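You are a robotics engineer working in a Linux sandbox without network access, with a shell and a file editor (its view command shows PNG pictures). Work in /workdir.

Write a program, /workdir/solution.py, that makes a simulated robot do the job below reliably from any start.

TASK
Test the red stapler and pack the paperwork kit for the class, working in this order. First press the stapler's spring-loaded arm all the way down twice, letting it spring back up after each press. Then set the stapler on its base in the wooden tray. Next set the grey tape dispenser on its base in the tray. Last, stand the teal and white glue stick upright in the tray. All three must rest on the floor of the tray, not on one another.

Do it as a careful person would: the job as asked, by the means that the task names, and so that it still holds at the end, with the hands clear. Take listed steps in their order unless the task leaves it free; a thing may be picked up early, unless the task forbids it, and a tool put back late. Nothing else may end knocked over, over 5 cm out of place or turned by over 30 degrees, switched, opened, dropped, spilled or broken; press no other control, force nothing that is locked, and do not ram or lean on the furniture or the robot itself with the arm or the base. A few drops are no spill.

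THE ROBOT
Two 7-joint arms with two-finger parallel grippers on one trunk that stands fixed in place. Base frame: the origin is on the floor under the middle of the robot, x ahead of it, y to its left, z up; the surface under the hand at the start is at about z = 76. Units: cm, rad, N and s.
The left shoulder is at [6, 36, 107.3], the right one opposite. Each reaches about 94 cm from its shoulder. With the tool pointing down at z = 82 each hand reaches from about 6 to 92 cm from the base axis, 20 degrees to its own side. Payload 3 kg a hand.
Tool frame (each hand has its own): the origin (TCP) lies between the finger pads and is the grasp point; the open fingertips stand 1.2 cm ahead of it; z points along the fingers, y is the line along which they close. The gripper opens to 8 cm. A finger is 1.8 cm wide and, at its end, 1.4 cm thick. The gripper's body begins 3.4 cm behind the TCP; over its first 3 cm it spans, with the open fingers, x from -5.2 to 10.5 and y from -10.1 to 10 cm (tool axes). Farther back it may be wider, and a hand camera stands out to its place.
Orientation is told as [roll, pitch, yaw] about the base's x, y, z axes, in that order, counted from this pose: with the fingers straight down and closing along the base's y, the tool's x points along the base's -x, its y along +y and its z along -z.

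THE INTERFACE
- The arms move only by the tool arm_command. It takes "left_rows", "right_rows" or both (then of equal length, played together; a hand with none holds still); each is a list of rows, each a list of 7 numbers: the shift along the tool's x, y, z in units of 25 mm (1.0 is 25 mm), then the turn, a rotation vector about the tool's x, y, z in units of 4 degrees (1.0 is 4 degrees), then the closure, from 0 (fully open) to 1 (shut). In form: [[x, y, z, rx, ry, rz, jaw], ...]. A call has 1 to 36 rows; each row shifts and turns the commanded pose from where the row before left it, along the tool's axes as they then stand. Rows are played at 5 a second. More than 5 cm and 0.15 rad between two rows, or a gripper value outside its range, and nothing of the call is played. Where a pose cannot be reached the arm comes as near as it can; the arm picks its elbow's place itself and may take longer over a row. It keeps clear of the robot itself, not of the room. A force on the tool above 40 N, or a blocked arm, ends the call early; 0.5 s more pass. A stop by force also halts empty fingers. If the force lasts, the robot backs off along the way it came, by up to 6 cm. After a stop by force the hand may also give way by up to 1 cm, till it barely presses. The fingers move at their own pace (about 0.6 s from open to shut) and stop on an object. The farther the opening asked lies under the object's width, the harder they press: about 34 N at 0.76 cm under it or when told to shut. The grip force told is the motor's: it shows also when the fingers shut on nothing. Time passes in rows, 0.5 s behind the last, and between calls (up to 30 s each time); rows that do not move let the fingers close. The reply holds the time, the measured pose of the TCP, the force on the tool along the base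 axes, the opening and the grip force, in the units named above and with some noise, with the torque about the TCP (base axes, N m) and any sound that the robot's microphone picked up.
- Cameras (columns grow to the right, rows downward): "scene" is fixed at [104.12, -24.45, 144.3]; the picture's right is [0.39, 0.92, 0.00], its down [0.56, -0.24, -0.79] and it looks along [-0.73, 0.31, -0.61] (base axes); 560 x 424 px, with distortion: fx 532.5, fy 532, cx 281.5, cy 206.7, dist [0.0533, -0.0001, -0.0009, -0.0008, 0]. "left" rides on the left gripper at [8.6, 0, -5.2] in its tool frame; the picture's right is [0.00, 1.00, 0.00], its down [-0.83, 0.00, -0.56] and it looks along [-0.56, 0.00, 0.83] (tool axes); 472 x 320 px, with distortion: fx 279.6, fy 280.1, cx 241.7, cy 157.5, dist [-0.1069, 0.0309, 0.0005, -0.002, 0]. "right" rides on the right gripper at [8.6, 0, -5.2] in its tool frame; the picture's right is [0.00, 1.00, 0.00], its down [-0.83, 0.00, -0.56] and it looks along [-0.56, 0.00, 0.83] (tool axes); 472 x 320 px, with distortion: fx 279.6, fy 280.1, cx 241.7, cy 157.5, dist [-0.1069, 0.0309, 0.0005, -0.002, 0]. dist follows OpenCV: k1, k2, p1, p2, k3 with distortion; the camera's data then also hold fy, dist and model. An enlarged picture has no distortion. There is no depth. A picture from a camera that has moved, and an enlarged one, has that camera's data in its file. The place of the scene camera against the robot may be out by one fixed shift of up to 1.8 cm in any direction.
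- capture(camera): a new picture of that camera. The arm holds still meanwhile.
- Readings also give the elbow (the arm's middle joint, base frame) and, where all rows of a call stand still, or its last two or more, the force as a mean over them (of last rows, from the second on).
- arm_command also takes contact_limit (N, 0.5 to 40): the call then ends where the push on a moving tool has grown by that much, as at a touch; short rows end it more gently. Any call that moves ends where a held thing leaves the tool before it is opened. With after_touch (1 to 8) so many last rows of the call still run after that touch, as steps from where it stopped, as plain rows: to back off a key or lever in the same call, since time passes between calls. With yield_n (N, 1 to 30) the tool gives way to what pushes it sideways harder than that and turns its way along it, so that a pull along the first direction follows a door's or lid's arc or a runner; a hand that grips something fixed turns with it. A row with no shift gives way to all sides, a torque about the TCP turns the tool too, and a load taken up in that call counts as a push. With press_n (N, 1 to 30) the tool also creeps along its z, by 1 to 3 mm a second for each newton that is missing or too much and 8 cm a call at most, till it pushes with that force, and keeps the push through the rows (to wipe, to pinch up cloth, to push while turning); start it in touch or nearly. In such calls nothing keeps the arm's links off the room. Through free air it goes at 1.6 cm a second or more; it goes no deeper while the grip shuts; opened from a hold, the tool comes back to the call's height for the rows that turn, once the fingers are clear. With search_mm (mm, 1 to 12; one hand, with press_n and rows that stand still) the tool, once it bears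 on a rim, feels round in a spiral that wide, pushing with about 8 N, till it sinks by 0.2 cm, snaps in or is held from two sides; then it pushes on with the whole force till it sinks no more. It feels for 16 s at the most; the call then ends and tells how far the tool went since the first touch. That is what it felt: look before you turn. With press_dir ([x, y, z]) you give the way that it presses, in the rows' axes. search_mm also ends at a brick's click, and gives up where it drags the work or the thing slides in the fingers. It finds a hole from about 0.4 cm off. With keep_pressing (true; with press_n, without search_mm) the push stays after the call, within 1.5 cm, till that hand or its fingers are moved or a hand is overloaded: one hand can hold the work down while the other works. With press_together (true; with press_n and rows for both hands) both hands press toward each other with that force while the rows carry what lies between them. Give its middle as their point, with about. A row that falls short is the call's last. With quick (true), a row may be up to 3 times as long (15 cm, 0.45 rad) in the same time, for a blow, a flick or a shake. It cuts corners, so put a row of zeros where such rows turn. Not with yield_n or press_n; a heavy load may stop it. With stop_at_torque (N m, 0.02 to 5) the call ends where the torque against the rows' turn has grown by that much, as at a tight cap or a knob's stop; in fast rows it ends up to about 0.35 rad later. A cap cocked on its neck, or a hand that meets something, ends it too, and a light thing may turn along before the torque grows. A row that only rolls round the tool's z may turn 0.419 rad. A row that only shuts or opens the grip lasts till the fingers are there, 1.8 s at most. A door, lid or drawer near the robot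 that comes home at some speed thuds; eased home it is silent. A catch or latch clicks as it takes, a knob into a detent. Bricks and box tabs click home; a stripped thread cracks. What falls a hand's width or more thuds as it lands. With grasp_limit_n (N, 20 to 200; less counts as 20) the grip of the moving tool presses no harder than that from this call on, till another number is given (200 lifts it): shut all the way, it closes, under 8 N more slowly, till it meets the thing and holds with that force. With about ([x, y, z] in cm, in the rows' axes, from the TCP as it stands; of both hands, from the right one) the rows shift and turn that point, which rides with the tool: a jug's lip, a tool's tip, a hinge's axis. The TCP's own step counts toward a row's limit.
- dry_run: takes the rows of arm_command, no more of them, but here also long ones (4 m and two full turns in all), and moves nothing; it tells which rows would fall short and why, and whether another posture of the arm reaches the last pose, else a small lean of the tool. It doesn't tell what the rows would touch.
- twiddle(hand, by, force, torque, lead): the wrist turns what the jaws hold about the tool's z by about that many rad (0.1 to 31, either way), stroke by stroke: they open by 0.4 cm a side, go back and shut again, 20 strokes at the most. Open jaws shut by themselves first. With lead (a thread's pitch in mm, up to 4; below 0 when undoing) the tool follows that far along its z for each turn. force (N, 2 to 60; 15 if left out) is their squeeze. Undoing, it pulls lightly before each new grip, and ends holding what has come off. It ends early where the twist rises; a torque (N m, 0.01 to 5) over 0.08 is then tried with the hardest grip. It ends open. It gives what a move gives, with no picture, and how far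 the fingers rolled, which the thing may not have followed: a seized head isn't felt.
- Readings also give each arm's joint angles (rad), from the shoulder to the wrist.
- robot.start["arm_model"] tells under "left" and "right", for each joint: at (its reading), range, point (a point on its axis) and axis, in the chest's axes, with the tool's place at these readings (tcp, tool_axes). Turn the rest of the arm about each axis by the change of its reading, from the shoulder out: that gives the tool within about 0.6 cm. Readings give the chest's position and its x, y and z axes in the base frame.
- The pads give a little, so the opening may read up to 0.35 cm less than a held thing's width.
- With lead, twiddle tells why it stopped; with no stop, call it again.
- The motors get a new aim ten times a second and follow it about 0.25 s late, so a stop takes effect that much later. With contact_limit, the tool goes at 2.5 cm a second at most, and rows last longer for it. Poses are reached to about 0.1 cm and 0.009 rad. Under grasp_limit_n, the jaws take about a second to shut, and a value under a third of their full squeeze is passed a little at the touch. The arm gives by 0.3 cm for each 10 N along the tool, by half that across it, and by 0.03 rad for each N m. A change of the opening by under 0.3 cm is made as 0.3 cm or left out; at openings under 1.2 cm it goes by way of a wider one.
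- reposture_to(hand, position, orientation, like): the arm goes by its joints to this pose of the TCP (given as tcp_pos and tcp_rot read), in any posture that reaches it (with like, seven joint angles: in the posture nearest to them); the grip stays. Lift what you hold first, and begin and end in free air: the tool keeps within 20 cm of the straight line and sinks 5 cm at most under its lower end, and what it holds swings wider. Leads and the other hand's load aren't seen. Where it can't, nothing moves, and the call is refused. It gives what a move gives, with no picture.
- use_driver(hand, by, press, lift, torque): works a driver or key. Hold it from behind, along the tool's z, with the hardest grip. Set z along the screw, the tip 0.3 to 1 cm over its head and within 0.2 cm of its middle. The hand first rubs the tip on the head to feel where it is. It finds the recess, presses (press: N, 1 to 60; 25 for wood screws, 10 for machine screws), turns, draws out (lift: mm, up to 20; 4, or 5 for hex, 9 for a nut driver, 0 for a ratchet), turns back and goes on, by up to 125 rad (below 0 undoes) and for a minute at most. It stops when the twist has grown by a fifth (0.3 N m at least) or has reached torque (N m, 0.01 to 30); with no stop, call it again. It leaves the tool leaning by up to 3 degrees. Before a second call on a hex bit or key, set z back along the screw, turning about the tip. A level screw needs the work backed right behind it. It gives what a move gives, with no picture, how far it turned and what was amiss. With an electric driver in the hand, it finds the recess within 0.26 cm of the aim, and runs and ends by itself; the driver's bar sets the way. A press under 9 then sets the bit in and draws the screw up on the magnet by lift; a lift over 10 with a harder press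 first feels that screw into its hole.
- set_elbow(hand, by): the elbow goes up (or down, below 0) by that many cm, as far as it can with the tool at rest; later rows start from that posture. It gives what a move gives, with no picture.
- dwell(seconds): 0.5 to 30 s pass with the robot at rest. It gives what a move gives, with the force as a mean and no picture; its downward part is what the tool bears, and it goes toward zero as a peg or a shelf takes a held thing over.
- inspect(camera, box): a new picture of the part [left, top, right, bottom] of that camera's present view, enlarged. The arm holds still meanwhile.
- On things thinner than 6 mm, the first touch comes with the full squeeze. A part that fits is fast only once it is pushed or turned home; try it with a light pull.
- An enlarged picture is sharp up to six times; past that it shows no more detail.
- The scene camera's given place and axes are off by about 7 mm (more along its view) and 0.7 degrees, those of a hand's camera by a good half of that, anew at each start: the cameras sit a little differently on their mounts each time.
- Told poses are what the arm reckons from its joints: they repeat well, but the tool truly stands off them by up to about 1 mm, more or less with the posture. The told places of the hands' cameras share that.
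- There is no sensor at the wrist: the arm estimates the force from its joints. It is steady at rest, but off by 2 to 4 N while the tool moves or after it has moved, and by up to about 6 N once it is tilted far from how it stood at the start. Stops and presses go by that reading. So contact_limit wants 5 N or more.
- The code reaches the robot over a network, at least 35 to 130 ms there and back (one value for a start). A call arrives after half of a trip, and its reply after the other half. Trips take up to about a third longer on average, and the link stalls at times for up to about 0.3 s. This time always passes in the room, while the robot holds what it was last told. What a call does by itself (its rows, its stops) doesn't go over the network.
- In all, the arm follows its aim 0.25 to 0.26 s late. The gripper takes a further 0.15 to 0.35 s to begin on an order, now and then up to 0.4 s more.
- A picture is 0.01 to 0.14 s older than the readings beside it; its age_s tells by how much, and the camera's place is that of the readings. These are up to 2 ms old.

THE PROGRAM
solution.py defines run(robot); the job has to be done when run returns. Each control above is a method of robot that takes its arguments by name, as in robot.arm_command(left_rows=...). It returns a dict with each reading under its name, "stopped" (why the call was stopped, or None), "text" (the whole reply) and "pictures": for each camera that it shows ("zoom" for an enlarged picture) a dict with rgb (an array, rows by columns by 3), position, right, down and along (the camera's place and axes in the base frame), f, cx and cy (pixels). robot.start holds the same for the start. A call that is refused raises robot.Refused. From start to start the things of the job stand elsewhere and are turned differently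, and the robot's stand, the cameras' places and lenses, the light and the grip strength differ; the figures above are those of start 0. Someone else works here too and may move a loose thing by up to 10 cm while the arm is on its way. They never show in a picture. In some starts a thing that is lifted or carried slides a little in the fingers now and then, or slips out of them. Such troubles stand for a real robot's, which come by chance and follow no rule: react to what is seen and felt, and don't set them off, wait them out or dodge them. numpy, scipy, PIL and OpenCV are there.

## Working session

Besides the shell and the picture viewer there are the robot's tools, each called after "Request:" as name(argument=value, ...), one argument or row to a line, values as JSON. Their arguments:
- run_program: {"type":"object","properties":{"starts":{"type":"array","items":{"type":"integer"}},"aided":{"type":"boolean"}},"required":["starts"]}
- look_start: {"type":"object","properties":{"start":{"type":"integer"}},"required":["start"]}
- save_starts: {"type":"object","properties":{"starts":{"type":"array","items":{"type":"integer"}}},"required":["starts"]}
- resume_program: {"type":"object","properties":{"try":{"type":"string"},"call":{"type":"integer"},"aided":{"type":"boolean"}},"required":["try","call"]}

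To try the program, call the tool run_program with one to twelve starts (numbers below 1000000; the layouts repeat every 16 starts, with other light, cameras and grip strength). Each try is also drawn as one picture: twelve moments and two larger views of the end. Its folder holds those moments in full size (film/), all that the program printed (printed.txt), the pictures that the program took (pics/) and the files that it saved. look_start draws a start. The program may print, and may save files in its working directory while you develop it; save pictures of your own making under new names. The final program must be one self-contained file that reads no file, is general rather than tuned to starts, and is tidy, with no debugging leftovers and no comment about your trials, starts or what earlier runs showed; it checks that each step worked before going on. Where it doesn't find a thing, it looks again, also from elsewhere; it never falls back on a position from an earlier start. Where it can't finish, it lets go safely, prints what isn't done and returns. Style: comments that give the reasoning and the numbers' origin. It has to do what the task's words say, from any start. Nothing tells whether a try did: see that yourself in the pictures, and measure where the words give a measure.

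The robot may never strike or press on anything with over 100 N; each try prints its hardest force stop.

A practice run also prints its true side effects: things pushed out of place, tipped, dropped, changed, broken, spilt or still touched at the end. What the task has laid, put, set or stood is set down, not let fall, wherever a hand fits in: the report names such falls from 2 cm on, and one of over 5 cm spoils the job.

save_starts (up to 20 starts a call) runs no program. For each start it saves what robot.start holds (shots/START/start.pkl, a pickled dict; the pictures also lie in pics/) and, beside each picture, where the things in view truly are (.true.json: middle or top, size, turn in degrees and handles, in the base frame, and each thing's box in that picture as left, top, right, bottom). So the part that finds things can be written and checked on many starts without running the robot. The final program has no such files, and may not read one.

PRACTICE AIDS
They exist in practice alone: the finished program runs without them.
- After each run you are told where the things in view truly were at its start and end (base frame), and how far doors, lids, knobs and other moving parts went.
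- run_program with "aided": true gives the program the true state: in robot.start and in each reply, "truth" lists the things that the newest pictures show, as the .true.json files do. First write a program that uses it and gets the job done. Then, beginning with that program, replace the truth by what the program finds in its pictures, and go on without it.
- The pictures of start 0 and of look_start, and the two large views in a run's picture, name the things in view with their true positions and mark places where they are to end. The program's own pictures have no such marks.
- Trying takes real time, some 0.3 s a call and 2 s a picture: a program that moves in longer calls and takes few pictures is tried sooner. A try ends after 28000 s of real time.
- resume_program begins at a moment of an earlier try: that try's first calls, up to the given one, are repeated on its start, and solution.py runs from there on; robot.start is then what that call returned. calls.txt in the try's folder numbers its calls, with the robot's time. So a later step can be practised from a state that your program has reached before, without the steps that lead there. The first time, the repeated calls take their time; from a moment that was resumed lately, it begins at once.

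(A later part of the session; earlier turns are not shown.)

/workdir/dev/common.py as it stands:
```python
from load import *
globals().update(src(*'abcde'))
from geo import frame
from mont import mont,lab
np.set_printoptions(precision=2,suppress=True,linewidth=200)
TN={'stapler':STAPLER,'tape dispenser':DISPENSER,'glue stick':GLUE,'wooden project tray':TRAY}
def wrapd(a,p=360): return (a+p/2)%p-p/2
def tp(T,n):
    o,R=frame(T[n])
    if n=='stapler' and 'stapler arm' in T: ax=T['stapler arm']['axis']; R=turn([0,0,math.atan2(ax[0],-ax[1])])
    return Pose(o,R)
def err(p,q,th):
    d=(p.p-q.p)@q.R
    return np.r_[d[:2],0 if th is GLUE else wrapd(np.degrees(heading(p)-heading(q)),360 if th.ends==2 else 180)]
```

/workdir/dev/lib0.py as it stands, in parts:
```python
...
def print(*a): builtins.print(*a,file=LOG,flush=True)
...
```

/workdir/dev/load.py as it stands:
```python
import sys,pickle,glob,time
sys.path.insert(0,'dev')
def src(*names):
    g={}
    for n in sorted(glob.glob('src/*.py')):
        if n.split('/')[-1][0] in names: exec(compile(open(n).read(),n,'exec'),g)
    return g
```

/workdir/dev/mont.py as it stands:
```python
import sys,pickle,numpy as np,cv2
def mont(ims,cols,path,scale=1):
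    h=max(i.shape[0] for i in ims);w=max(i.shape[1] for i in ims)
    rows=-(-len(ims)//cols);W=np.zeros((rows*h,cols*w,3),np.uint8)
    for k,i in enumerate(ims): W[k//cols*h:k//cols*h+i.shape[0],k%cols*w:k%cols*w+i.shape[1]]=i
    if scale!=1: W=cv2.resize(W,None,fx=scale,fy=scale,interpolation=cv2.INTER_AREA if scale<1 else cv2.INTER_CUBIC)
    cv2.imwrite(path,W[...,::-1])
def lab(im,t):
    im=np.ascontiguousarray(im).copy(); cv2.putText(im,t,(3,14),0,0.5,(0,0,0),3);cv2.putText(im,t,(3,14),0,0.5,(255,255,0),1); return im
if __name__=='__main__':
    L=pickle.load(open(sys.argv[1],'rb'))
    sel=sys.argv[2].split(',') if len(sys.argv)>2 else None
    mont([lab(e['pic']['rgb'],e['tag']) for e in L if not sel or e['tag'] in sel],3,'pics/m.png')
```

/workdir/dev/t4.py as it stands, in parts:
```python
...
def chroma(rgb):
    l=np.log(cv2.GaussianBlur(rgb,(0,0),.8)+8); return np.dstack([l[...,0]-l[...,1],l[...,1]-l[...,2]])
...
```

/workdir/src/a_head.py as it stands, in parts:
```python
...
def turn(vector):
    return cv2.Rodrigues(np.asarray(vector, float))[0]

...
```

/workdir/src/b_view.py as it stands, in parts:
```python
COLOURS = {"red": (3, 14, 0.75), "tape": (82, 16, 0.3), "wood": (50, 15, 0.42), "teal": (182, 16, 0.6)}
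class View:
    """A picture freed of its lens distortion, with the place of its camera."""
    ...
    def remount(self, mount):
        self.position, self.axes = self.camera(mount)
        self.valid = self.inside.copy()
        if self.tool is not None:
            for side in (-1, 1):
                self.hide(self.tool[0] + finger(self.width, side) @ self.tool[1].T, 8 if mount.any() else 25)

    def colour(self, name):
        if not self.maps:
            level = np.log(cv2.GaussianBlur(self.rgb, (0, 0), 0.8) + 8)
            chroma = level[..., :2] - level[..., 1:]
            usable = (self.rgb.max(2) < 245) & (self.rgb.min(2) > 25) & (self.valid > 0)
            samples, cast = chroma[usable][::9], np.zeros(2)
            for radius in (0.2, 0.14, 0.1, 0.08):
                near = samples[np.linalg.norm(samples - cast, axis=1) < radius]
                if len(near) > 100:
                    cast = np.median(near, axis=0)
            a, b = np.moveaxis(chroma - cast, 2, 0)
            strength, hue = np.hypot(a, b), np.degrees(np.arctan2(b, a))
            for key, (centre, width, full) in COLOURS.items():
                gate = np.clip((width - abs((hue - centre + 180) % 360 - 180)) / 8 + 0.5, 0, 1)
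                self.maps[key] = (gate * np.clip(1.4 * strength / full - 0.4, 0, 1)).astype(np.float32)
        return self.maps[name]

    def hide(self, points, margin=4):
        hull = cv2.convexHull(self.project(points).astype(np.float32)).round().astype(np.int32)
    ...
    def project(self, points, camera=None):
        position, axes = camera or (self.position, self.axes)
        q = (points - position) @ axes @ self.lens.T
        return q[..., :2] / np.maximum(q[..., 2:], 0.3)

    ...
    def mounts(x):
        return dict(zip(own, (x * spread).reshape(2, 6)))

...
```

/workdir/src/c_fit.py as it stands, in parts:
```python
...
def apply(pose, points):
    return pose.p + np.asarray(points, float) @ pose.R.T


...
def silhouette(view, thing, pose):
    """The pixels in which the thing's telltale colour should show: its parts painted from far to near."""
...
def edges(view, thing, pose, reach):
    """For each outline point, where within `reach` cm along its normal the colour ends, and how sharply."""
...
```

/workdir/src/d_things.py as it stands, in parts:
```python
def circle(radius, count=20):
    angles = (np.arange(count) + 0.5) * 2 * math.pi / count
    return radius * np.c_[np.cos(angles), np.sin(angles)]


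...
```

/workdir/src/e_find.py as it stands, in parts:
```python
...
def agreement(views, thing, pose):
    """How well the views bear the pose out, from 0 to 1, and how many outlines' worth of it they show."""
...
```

```bash
cd /workdir && cat >> dev/common.py <<'E'
def crop(v,th,p,lbl='',S=240,reach=.8):
    e=edges(v,th,p,reach)
    if e is None: return None
    P,N,o,s,dp=e[:5]; uv=v.project(P); c=(uv.max(0)+uv.min(0))/2; h=max(np.ptp(uv,axis=0).max()*.65,30); k=S/2/h
    A=np.array([[k,0,S/2-k*c[0]],[0,k,S/2-k*c[1]]]); im=cv2.warpAffine(v.rgb.astype(np.uint8),A,(S,S)); cm=cv2.warpAffine((np.dstack([v.colour(th.colour)]*3)*200*v.valid[...,None]).astype(np.uint8),A,(S,S))
    for q,q2,ss in zip(uv,uv+N*o[:,None],s):
        cv2.circle(cm,tuple((q*k+A[:,2]).round().astype(int)),1,(0,255,0),-1)
        if ss>.1: cv2.circle(cm,tuple((q2*k+A[:,2]).round().astype(int)),1,(255,0,255),-1)
    return np.vstack([lab(im,lbl),cm])
E
cat > dev/t6.py <<'E'
from common import *
M=pickle.load(open('dev/mounts.pkl','rb'))
ims=[]
for d,n in (('runs/006_start12','glue stick'),('runs/006_start20','tape dispenser'),('runs/006_start10','stapler'),('runs/006_start19','stapler')):
    L=pickle.load(open(d+'/log.pkl','rb'))
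    V=[View(e['pic'],e['hand'],e['pose'],8.0) for e in L if e['tag'][:2]=='sv']
    for v in V: v.remount(M[d][v.hand])
    T=L[5]['truth']; th=TN[n]; p=fit(V,th,tp(T,n),[2,2,0,0,0,.3])
    ims+=[c for c in (crop(v,th,p,'%.2f'%agreement([v],th,p)[0],200) for v in V) if c is not None]
mont(ims,8,'pics/m.png')
for d in M:
    L=pickle.load(open(d+'/log.pkl','rb')); o=[]
    for e in L:
        t=e['tag'].split('_')
        if t[0] in('hover','near','at','prepress','placed'):
            n=t[1] if len(t)>1 else 'stapler'; th=TN[n]
            v=View(e['pic'],e['hand'],e['pose'],8.0 if t[0]!='prepress' else 0); v.remount(M[d][v.hand]); q=tp(e['truth'],n)
            p=fit([v],th,Pose(q.p+[.4,-.3,0],turn([0,0,.05])@q.R),[2,2,0,0,0,.3]); r=fit([v],th,Pose(q.p,turn([0,0,np.pi])@q.R),[2,2,0,0,0,.3])
            E=err(p,q,th); o.append('%s-%s %.2f/%.2f(%.1f) %.1f %.1f %.0f'%(t[0][:2],n[0],agreement([v],th,p)[0],agreement([v],th,r)[0],agreement([v],th,p)[1],*E))
    print(d[-7:],' | '.join(o))
E
python3 dev/t6.py
```

```text
start10 ho-s 0.98/0.85(1.0) -0.0 -0.1 -0 | pr-s 0.92/0.86(0.4) 0.4 -0.0 -0 | pr-s 0.92/0.87(0.4) 0.4 -0.1 -0 | ho-s 0.98/0.84(1.0) -0.1 -0.1 -0 | ne-s 0.96/0.79(1.0) 0.0 -0.0 -0 | at-s 0.80/0.68(0.7) -0.1 0.1 -2 | pl-s 0.96/0.85(1.0) -0.0 -0.1 0 | ho-t 0.92/0.87(1.7) -0.0 -0.0 -1 | ne-t 0.85/0.83(1.4) 0.1 -0.0 -1 | at-t 0.98/0.72(0.6) -0.1 -0.0 -1 | pl-t 0.91/0.91(1.4) -0.0 -0.0 -0 | ho-g 0.97/0.97(1.0) -0.0 -0.0 0 | ne-g 0.97/0.97(1.0) -0.0 -0.0 0 | at-g 0.99/0.99(0.6) -0.0 -0.0 0 | pl-g 0.98/0.98(1.0) -0.0 -0.1 0
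start11 ho-s 0.89/0.73(1.0) 0.2 0.0 -1 | pr-s 0.78/0.80(0.4) 0.3 0.3 3 | pr-s 0.78/0.80(0.4) 0.4 0.3 3 | ho-s 0.89/0.73(1.0) 0.2 0.1 -0 | ne-s 0.94/0.70(1.0) 0.2 0.1 -0 | at-s 0.84/0.55(0.8) 0.2 -0.0 -2 | pl-s 0.88/0.71(1.0) 0.2 -0.1 0 | ho-t 0.92/0.85(1.6) -0.1 0.0 -1 | ne-t 0.94/0.89(1.3) -0.2 0.0 -1 | at-t 0.96/0.62(0.6) -0.1 0.0 -1 | pl-t 0.77/0.73(1.7) -0.2 -0.0 -0 | ho-g 0.99/0.99(1.0) -0.0 0.0 0 | ne-g 0.98/0.98(1.0) 0.0 -0.0 0 | at-g 0.97/0.97(0.6) 0.0 -0.0 0 | pl-g 0.97/0.97(1.0) -0.1 -0.0 0
start12 ho-s 0.90/0.73(1.0) 0.1 0.0 0 | pr-s 0.81/0.63(1.0) 0.2 0.3 1 | pr-s 0.79/0.65(1.0) 0.2 0.3 1 | ho-s 0.96/0.80(1.0) 0.0 0.1 1 | ne-s 0.90/0.68(1.0) 0.0 0.2 0 | at-s 0.80/0.57(0.8) 0.1 0.3 1 | pl-s 0.88/0.74(1.0) 0.1 -0.0 -1 | ho-t 0.95/0.85(1.7) 0.3 -0.0 -1 | ne-t 0.92/0.80(1.7) 0.3 -0.1 -1 | at-t 0.92/0.66(0.7) 0.2 -0.1 -1 | pl-t 0.87/0.81(1.7) 0.5 -0.0 -0 | ho-g 0.89/0.89(1.0) 0.1 0.0 0 | ne-g 0.92/0.92(1.0) 0.1 0.1 0 | at-g 0.96/0.96(0.6) 0.1 0.1 0 | pl-g 0.96/0.96(1.0) -0.0 0.0 0
start15 ho-s 0.96/0.76(1.0) 0.3 -0.0 -0 | pr-s 0.81/0.73(0.4) 0.2 0.1 1 | pr-s 0.80/0.73(0.4) 0.3 0.2 2 | ho-s 0.95/0.75(1.0) 0.1 0.0 -0 | ne-s 0.94/0.67(1.0) 0.1 0.0 -0 | at-s 0.80/0.51(0.8) 0.0 0.2 2 | pl-s 0.95/0.74(1.0) 0.3 -0.2 0 | ho-t 0.90/0.84(1.7) -0.1 -0.0 0 | ne-t 0.85/0.83(1.5) -0.0 -0.0 0 | at-t 0.97/0.73(0.7) -0.1 -0.1 0 | pl-t 0.85/0.80(1.7) -0.1 0.0 0 | ho-g 0.95/0.95(1.0) -0.0 -0.0 0 | ne-g 0.96/0.96(1.0) -0.1 -0.0 0 | at-g 1.00/1.00(0.6) -0.1 -0.0 0 | pl-g 0.98/0.98(1.0) -0.1 -0.0 0
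start16 ho-s 0.97/0.79(1.0) -0.0 -0.0 -1 | pr-s 0.97/0.87(0.4) 0.5 -0.0 -0 | pr-s 0.97/0.87(0.4) 0.5 0.0 -0 | ho-s 0.97/0.79(1.0) -0.0 0.0 -1 | ne-s 0.97/0.74(1.0) 0.0 0.0 -0 | at-s 0.90/0.61(0.7) -0.0 -0.0 1 | pl-s 0.78/0.69(1.0) 0.1 0.0 -0 | ho-t 0.57/0.66(1.7) 0.0 0.0 1 | ne-t 0.55/0.56(1.7) 0.3 -0.0 1 | at-t 0.18/0.25(0.7) 0.4 0.1 -0 | pl-t 0.85/0.80(1.7) 0.4 -0.0 1 | ho-g 0.97/0.97(1.0) 0.0 -0.1 0 | ne-g 0.97/0.97(1.0) 0.0 -0.1 0 | at-g 0.96/0.98(0.5) 0.0 0.0 0 | ho-g 0.97/0.97(1.0) 0.1 -0.0 0 | ne-g 0.97/0.97(1.0) 0.1 -0.1 0 | at-g 0.98/0.98(0.5) 0.0 -0.1 0 | pl-g 0.96/0.96(1.0) 0.1 0.0 0
start17 ho-s 0.68/0.54(1.0) 0.1 0.0 -1 | pr-s 0.65/0.80(0.4) 0.2 0.1 1 | pr-s 0.70/0.79(0.4) 0.3 0.2 1 | ho-s 0.68/0.50(1.0) 0.1 -0.0 -1 | ne-s 0.74/0.55(1.0) 0.0 0.1 -0 | at-s 0.81/0.44(0.8) 0.0 0.3 3 | pl-s 0.89/0.69(1.0) 0.1 0.1 -1 | ho-t 0.84/0.79(1.7) 0.5 0.0 0 | ne-t 0.84/0.77(1.7) 0.4 -0.0 0 | at-t 0.70/0.69(0.7) 0.4 0.0 -0 | pl-t 0.91/0.85(1.7) 0.4 0.1 0 | ho-g 0.96/0.96(1.0) 0.0 0.0 0 | ne-g 0.96/0.96(1.0) -0.0 -0.1 0 | at-g 0.97/0.97(0.5) 0.0 -0.0 0 | pl-g 0.93/0.93(1.0) 0.1 0.1 0
start19 ho-s 0.85/0.74(1.0) 0.4 -0.0 -0 | pr-s 0.78/0.77(0.4) 0.4 0.2 2 | pr-s 0.78/0.77(0.4) 0.4 0.2 2 | ho-s 0.86/0.74(1.0) 0.4 -0.0 -1 | ne-s 0.87/0.67(1.0) 0.3 0.0 -0 | at-s 0.76/0.60(0.8) 0.2 0.2 2 | pl-s 0.93/0.73(1.0) -0.0 0.1 1 | ho-t 0.83/0.76(1.7) 0.4 -0.1 0 | ne-t 0.94/0.83(1.7) 0.4 -0.1 -0 | at-t 0.96/0.70(0.7) 0.2 0.0 -2 | pl-t 0.90/0.81(1.7) 0.4 -0.0 -0 | ho-g 0.96/0.96(1.0) -0.0 0.0 0 | ne-g 0.96/0.96(1.0) 0.1 -0.0 0 | at-g 0.99/0.99(0.6) 0.0 -0.1 0 | pl-g 0.93/0.93(1.0) 0.0 -0.1 0
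start20 ho-s 0.91/0.75(1.0) 0.0 -0.0 -0 | pr-s 0.78/0.76(0.4) 0.2 -0.1 -0 | pr-s 0.78/0.74(0.4) 0.1 0.1 0 | ho-s 0.95/0.75(1.0) 0.1 -0.0 -0 | ne-s 0.90/0.66(1.0) 0.1 -0.0 -0 | at-s 0.83/0.55(0.8) 0.1 0.0 1 | ho-s 0.95/0.75(1.0) 0.1 0.0 -0 | ne-s 0.91/0.65(1.0) 0.1 0.0 -0 | at-s 0.81/0.54(0.8) 0.1 -0.2 -2 | ho-t 0.83/0.77(1.5) 0.0 -0.1 -0 | ne-t 0.91/0.89(1.3) 0.2 -0.1 0 | at-t 0.94/0.75(0.6) -0.0 -0.1 0 | pl-t 0.84/0.80(1.7) -0.0 -0.0 0 | ho-g 0.95/0.96(1.0) 0.0 -0.0 0 | ne-g 0.97/0.97(1.0) -0.0 -0.0 0 | at-g 0.98/0.99(0.6) -0.0 -0.0 0 | pl-g 0.97/0.97(1.0) -0.1 -0.1 0
_start7 ho-s 0.92/0.71(1.0) 0.3 -0.1 0 | pr-s 0.79/0.70(0.4) 0.4 0.2 4 | pr-s 0.76/0.73(0.4) 0.4 0.3 4 | ho-s 0.91/0.72(1.0) 0.2 -0.2 0 | ne-s 0.92/0.62(1.0) 0.2 -0.1 0 | at-s 0.67/0.53(0.8) 0.3 0.2 2 | pl-s 0.90/0.73(1.0) 0.1 0.2 1 | ho-t 0.86/0.78(1.7) 0.2 0.2 -0 | ne-t 0.90/0.77(1.7) 0.1 0.1 -0 | at-t 0.76/0.63(0.7) 0.1 0.3 -2 | pl-t 0.68/0.64(1.7) 0.2 0.1 0 | ho-g 0.98/0.98(1.0) 0.0 -0.0 0 | ne-g 0.97/0.97(1.0) 0.0 -0.0 0 | at-g 0.97/0.97(0.7) 0.0 0.0 0 | pl-g 0.97/0.97(1.0) 0.1 -0.1 0
_start9 ho-s 0.94/0.76(1.0) 0.3 0.1 -0 | pr-s 0.80/0.78(0.4) 0.3 0.2 1 | pr-s 0.78/0.79(0.4) 0.4 0.3 1 | ho-s 0.94/0.76(1.0) 0.3 0.1 -0 | ne-s 0.96/0.71(1.0) 0.2 0.1 -1 | at-s 0.82/0.49(0.8) 0.3 0.1 1 | pl-s 0.96/0.75(1.0) 0.2 0.0 -0 | ho-t 0.92/0.83(1.7) 0.3 0.0 -1 | ne-t 0.94/0.79(1.7) 0.3 0.0 -1 | at-t 0.97/0.69(0.7) 0.2 0.0 -1 | pl-t 0.90/0.86(1.7) 0.3 -0.0 -1 | ho-g 0.95/0.95(1.0) -0.1 -0.1 0 | ne-g 0.96/0.97(1.0) -0.1 -0.0 0 | at-g 1.00/1.00(0.6) -0.1 -0.1 0 | pl-g 0.97/0.97(1.0) -0.1 -0.0 0
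```

View /workdir/pics/m.png

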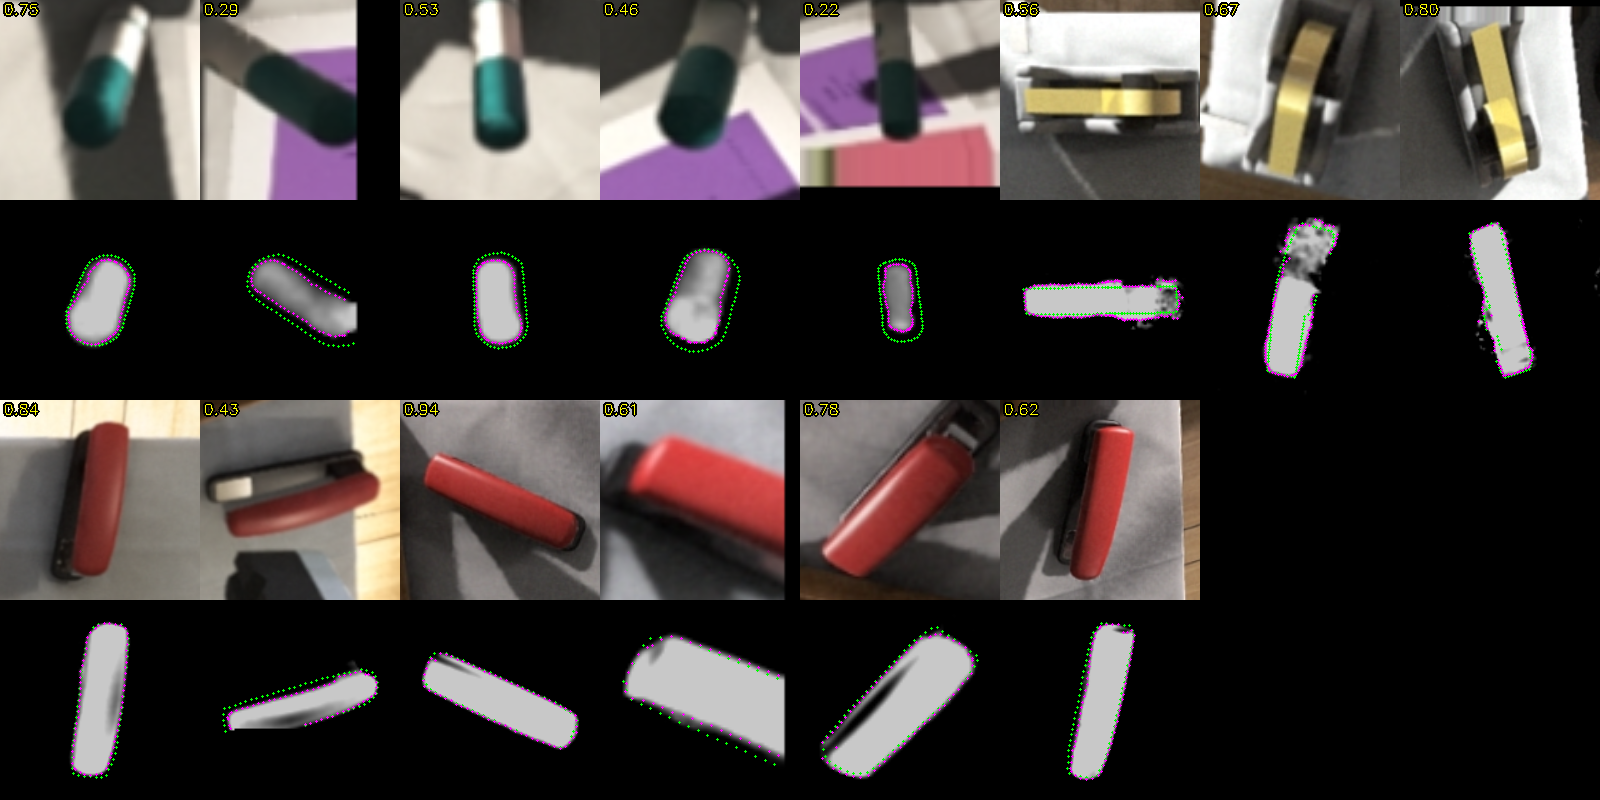

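```bash
cd /workdir && cat > dev/t7.py <<'E'
from common import *
M=pickle.load(open('dev/mounts.pkl','rb'))
ims=[]
for d,n in (('runs/006_start16','tape dispenser'),('runs/006_start17','stapler'),('runs/006_start7','tape dispenser')):
    for e in pickle.load(open(d+'/log.pkl','rb')):
        if e['tag'] in('hover_'+n,'at_'+n,'placed_'+n):
            v=View(e['pic'],e['hand'],e['pose'],8.0); v.remount(M[d][v.hand]); th=TN[n]; p=fit([v],th,tp(e['truth'],n),[2,2,0,0,0,.3]); ims.append(crop(v,th,p,'%.2f'%agreement([v],th,p)[0],300))
            if 'start16' in d and e['tag'][0]=='a':
                for y in range(150,340,30): print(v.rgb[y,220:300:12].astype(int).tolist(), v.rgb[y,20].astype(int))
mont(ims,5,'pics/m.png')
E
python3 dev/t7.py
```

```text
[[116, 112, 105], [128, 121, 110], [140, 132, 111], [141, 132, 111], [143, 134, 111], [145, 135, 113], [139, 132, 112]] [187 185 182]
[[96, 93, 90], [221, 217, 182], [227, 225, 191], [225, 223, 190], [226, 223, 189], [228, 226, 194], [228, 225, 195]] [161 160 157]
[[20, 16, 8], [227, 225, 206], [227, 224, 207], [228, 225, 209], [228, 226, 208], [228, 225, 208], [227, 224, 207]] [176 175 172]
[[28, 22, 12], [228, 224, 207], [227, 224, 207], [229, 225, 209], [229, 225, 209], [228, 225, 210], [227, 224, 212]] [179 179 174]
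[[26, 20, 8], [225, 222, 202], [225, 221, 201], [225, 223, 203], [225, 221, 201], [226, 223, 202], [224, 221, 201]] [173 172 168]
[[26, 20, 9], [221, 219, 192], [222, 220, 192], [222, 220, 193], [224, 221, 194], [224, 221, 194], [223, 222, 196]] [167 165 162]
[[42, 38, 34], [220, 215, 173], [221, 217, 174], [221, 218, 174], [221, 217, 174], [220, 216, 174], [221, 217, 174]] [169 168 165]
```

View /workdir/pics/m.png

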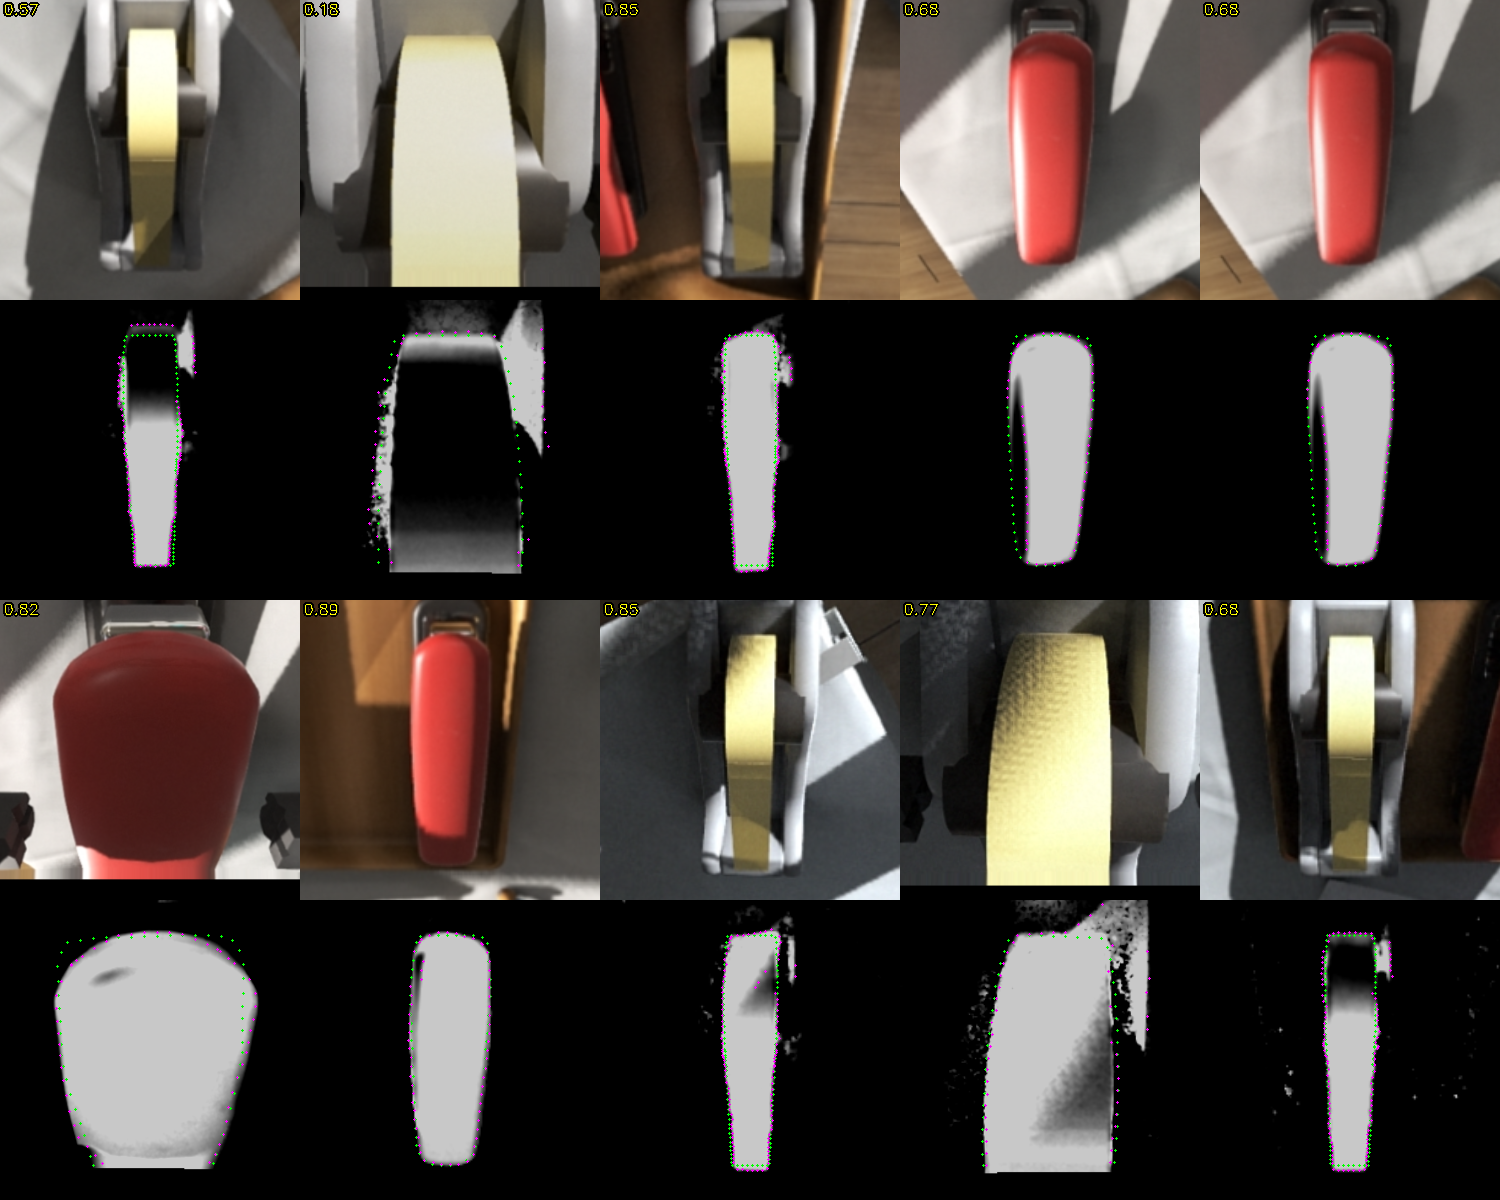

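```bash
cd /workdir && cat > dev/t8.py <<'E'
from common import *
M=pickle.load(open('dev/mounts.pkl','rb'))
ims=[]
for d in M:
    im=np.full((300,300,3),255,np.uint8)
    for e in pickle.load(open(d+'/log.pkl','rb')):
        if e['tag'].startswith('sv') or e['tag'] in [t+'_tape dispenser' for t in('hover','near','at','placed')]:
            v=View(e['pic'],e['hand'],e['pose'],8.0); v.remount(M[d][v.hand]); p=tp(e['truth'],'tape dispenser')
            level = np.log(cv2.GaussianBlur(v.rgb, (0, 0), 0.8) + 8); chroma = level[..., :2] - level[..., 1:]
            usable = (v.rgb.max(2) < 245) & (v.rgb.min(2) > 25) & (v.valid > 0); samples, cast = chroma[usable][::9], np.zeros(2)
            for radius in (0.2, 0.14, 0.1, 0.08):
                near = samples[np.linalg.norm(samples - cast, axis=1) < radius]
                if len(near) > 100: cast = np.median(near, axis=0)
            b=(chroma-cast)[...,1]; a=(chroma-cast)[...,0]; s=silhouette(v,DISPENSER,p); k=np.ones((7,7),np.uint8)
            inn=(cv2.erode(s,k)>0)&(v.valid>0); out=(cv2.dilate(s,np.ones((51,51),np.uint8))>0)&(cv2.dilate(s,np.ones((15,15),np.uint8))==0)&(v.valid>0)&(abs(a)<.12)
            if 'placed' in e['tag']: out[:]=0
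            for m,c in((out,(90,90,255)),(inn,(230,150,0))):
                x=v.rgb[...,1][m]; y=b[m]; i=np.random.permutation(len(x))[:700]
                im[np.clip((240-y[i]*300).astype(int),0,299),x[i].astype(int)]=c
    for y in(0,.1,.2,.3,.5): cv2.line(im,(0,int(240-y*300)),(299,int(240-y*300)),(200,200,200))
    for x in(50,100,150,200,250): cv2.line(im,(x,0),(x,299),(200,200,200))
    ims.append(lab(im,d[-7:]))
mont(ims,5,'pics/m.png')
E
python3 dev/t8.py
```

```text
(no output)
```

View /workdir/pics/m.png

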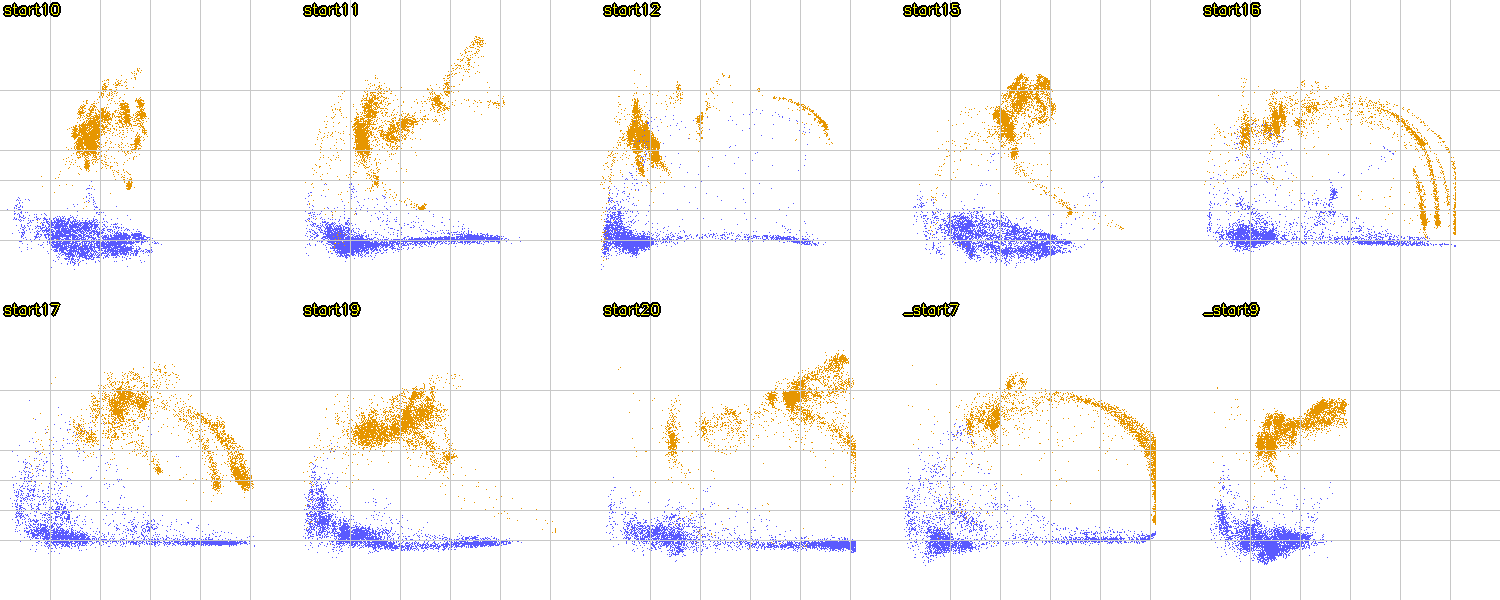

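```bash
cd /workdir && python3 - <<'E'
import re
s=open('src/b_view.py').read()
old=s[s.index("            a, b = np.moveaxis(chroma - cast, 2, 0)"):s.index("        return self.maps[name]")]
new='''            a, b = np.moveaxis(chroma - cast, 2, 0)
            washed = np.interp(np.exp(level.min(2)) - 8, (70, 190), (1.0, 0.25))
            for key, (hue, spread, full) in COLOURS.items():
                c, s = math.cos(math.radians(hue)), math.sin(math.radians(hue))
                tint, off = np.maximum(a * c + b * s, 0), abs(b * c - a * s)
                gate = np.clip((tint * math.tan(math.radians(spread)) + 0.01 - off) / (0.14 * tint + 0.01) + 0.5, 0, 1)
                self.maps[key] = (gate * np.clip(1.4 * tint / (full * washed) - 0.4, 0, 1)).astype(np.float32)
'''
open('src/b_view.py','w').write(s.replace(old,new))
E
cat > dev/shape3.py <<'E'
from common import *
M=pickle.load(open('dev/mounts.pkl','rb'))
US=[-6.2,-5,-2.5,0.5,3.5,6.2]
def stap(x):
    us=[x[0],*US,x[1]]; S=[]
    for u,(w,lo,hi) in zip(us,x[2:].reshape(-1,3)):
        S.append([[u,s*v*w,lo+t*(hi-lo)] for v,t in((1,0),(1,.35),(.85,.7),(.5,.93),(0,1)) for s in(-1,1)])
    return STAPLER._replace(coloured=[np.vstack(S[:4]),np.vstack(S[3:6]),np.vstack(S[5:])])
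x0=np.array([-6.9,7.15, .8,4.1,4.9, 1.6,4,5.6, 1.85,4,5.95, 1.82,3.9,5.95, 1.8,3.6,5.6, 1.78,3.1,5, 1.75,2.7,4.5, 1.3,2.8,3.9]); x=x0.copy()
U=[]
for d in M:
    for e in pickle.load(open(d+'/log.pkl','rb')):
        if e['hand']!='scene' and (e['tag'][:2]=='sv' or e['tag'] in('hover_stapler','near_stapler','at_stapler','placed_glue stick','placed_tape dispenser','prepress')):
            v=View(e['pic'],e['hand'],e['pose'],0. if e['tag']=='prepress' else 8.0); v.remount(M[d][e['hand']]); p=tp(e['truth'],'stapler')
            if np.linalg.norm(p.p[:2]-v.position[:2])<40: v.colour('red'); v.rgb=v.rgb.astype(np.uint8); v.maps={'red':v.maps['red']}; U.append((v,p))
for rnd in range(6):
    th=stap(x); J=[];r=[];W=[]; ths=[stap(x+.05*np.eye(len(x))[i]) for i in range(len(x))]
    for v,p in U:
        e=edges(v,th,p,.5)
        if e is None: continue
        P,N,o,s,dp=e; uv=v.project(P)
        def sup(t): return np.array([(v.project(apply(p,q))@N.T).max(0) for q in t.coloured])
        s0=sup(th); k=np.abs(s0-(uv*N).sum(1)).argmin(0); ii=np.arange(len(k))
        J.append(np.array([(sup(t)-s0)[k,ii]/.05 for t in ths]).T*(dp/280)[:,None]); r.append(o*dp/280); W.append(s*(25/np.maximum(dp,20))**2*(dp>4))
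    J,r,W=np.vstack(J),np.concatenate(r),np.concatenate(W); w=W/(1+(r/.2)**2)**2
    x=x+np.linalg.solve(J.T@(J*w[:,None])+8*np.eye(len(x)),J.T@(r*w)-8*(x-x0))
print(x[:2],x[2:].reshape(-1,3),'mad',np.median(np.abs(r[W>.2])).round(3))
rng=np.random.default_rng(1)
mont([c for c in (crop(U[i][0],stap(x),U[i][1],'',200) for i in rng.permutation(len(U))[:26]) if c is not None][:24],8,'pics/m.png')
E
python3 dev/shape3.py
```

```text
[-6.76  7.15] [[0.54 4.41 5.  ]
 [1.54 4.23 5.97]
 [1.76 4.21 6.12]
 [1.81 4.16 6.29]
 [1.81 3.7  5.76]
 [1.77 3.32 5.22]
 [1.73 2.82 4.66]
 [1.4  2.92 3.96]] mad 0.088
```

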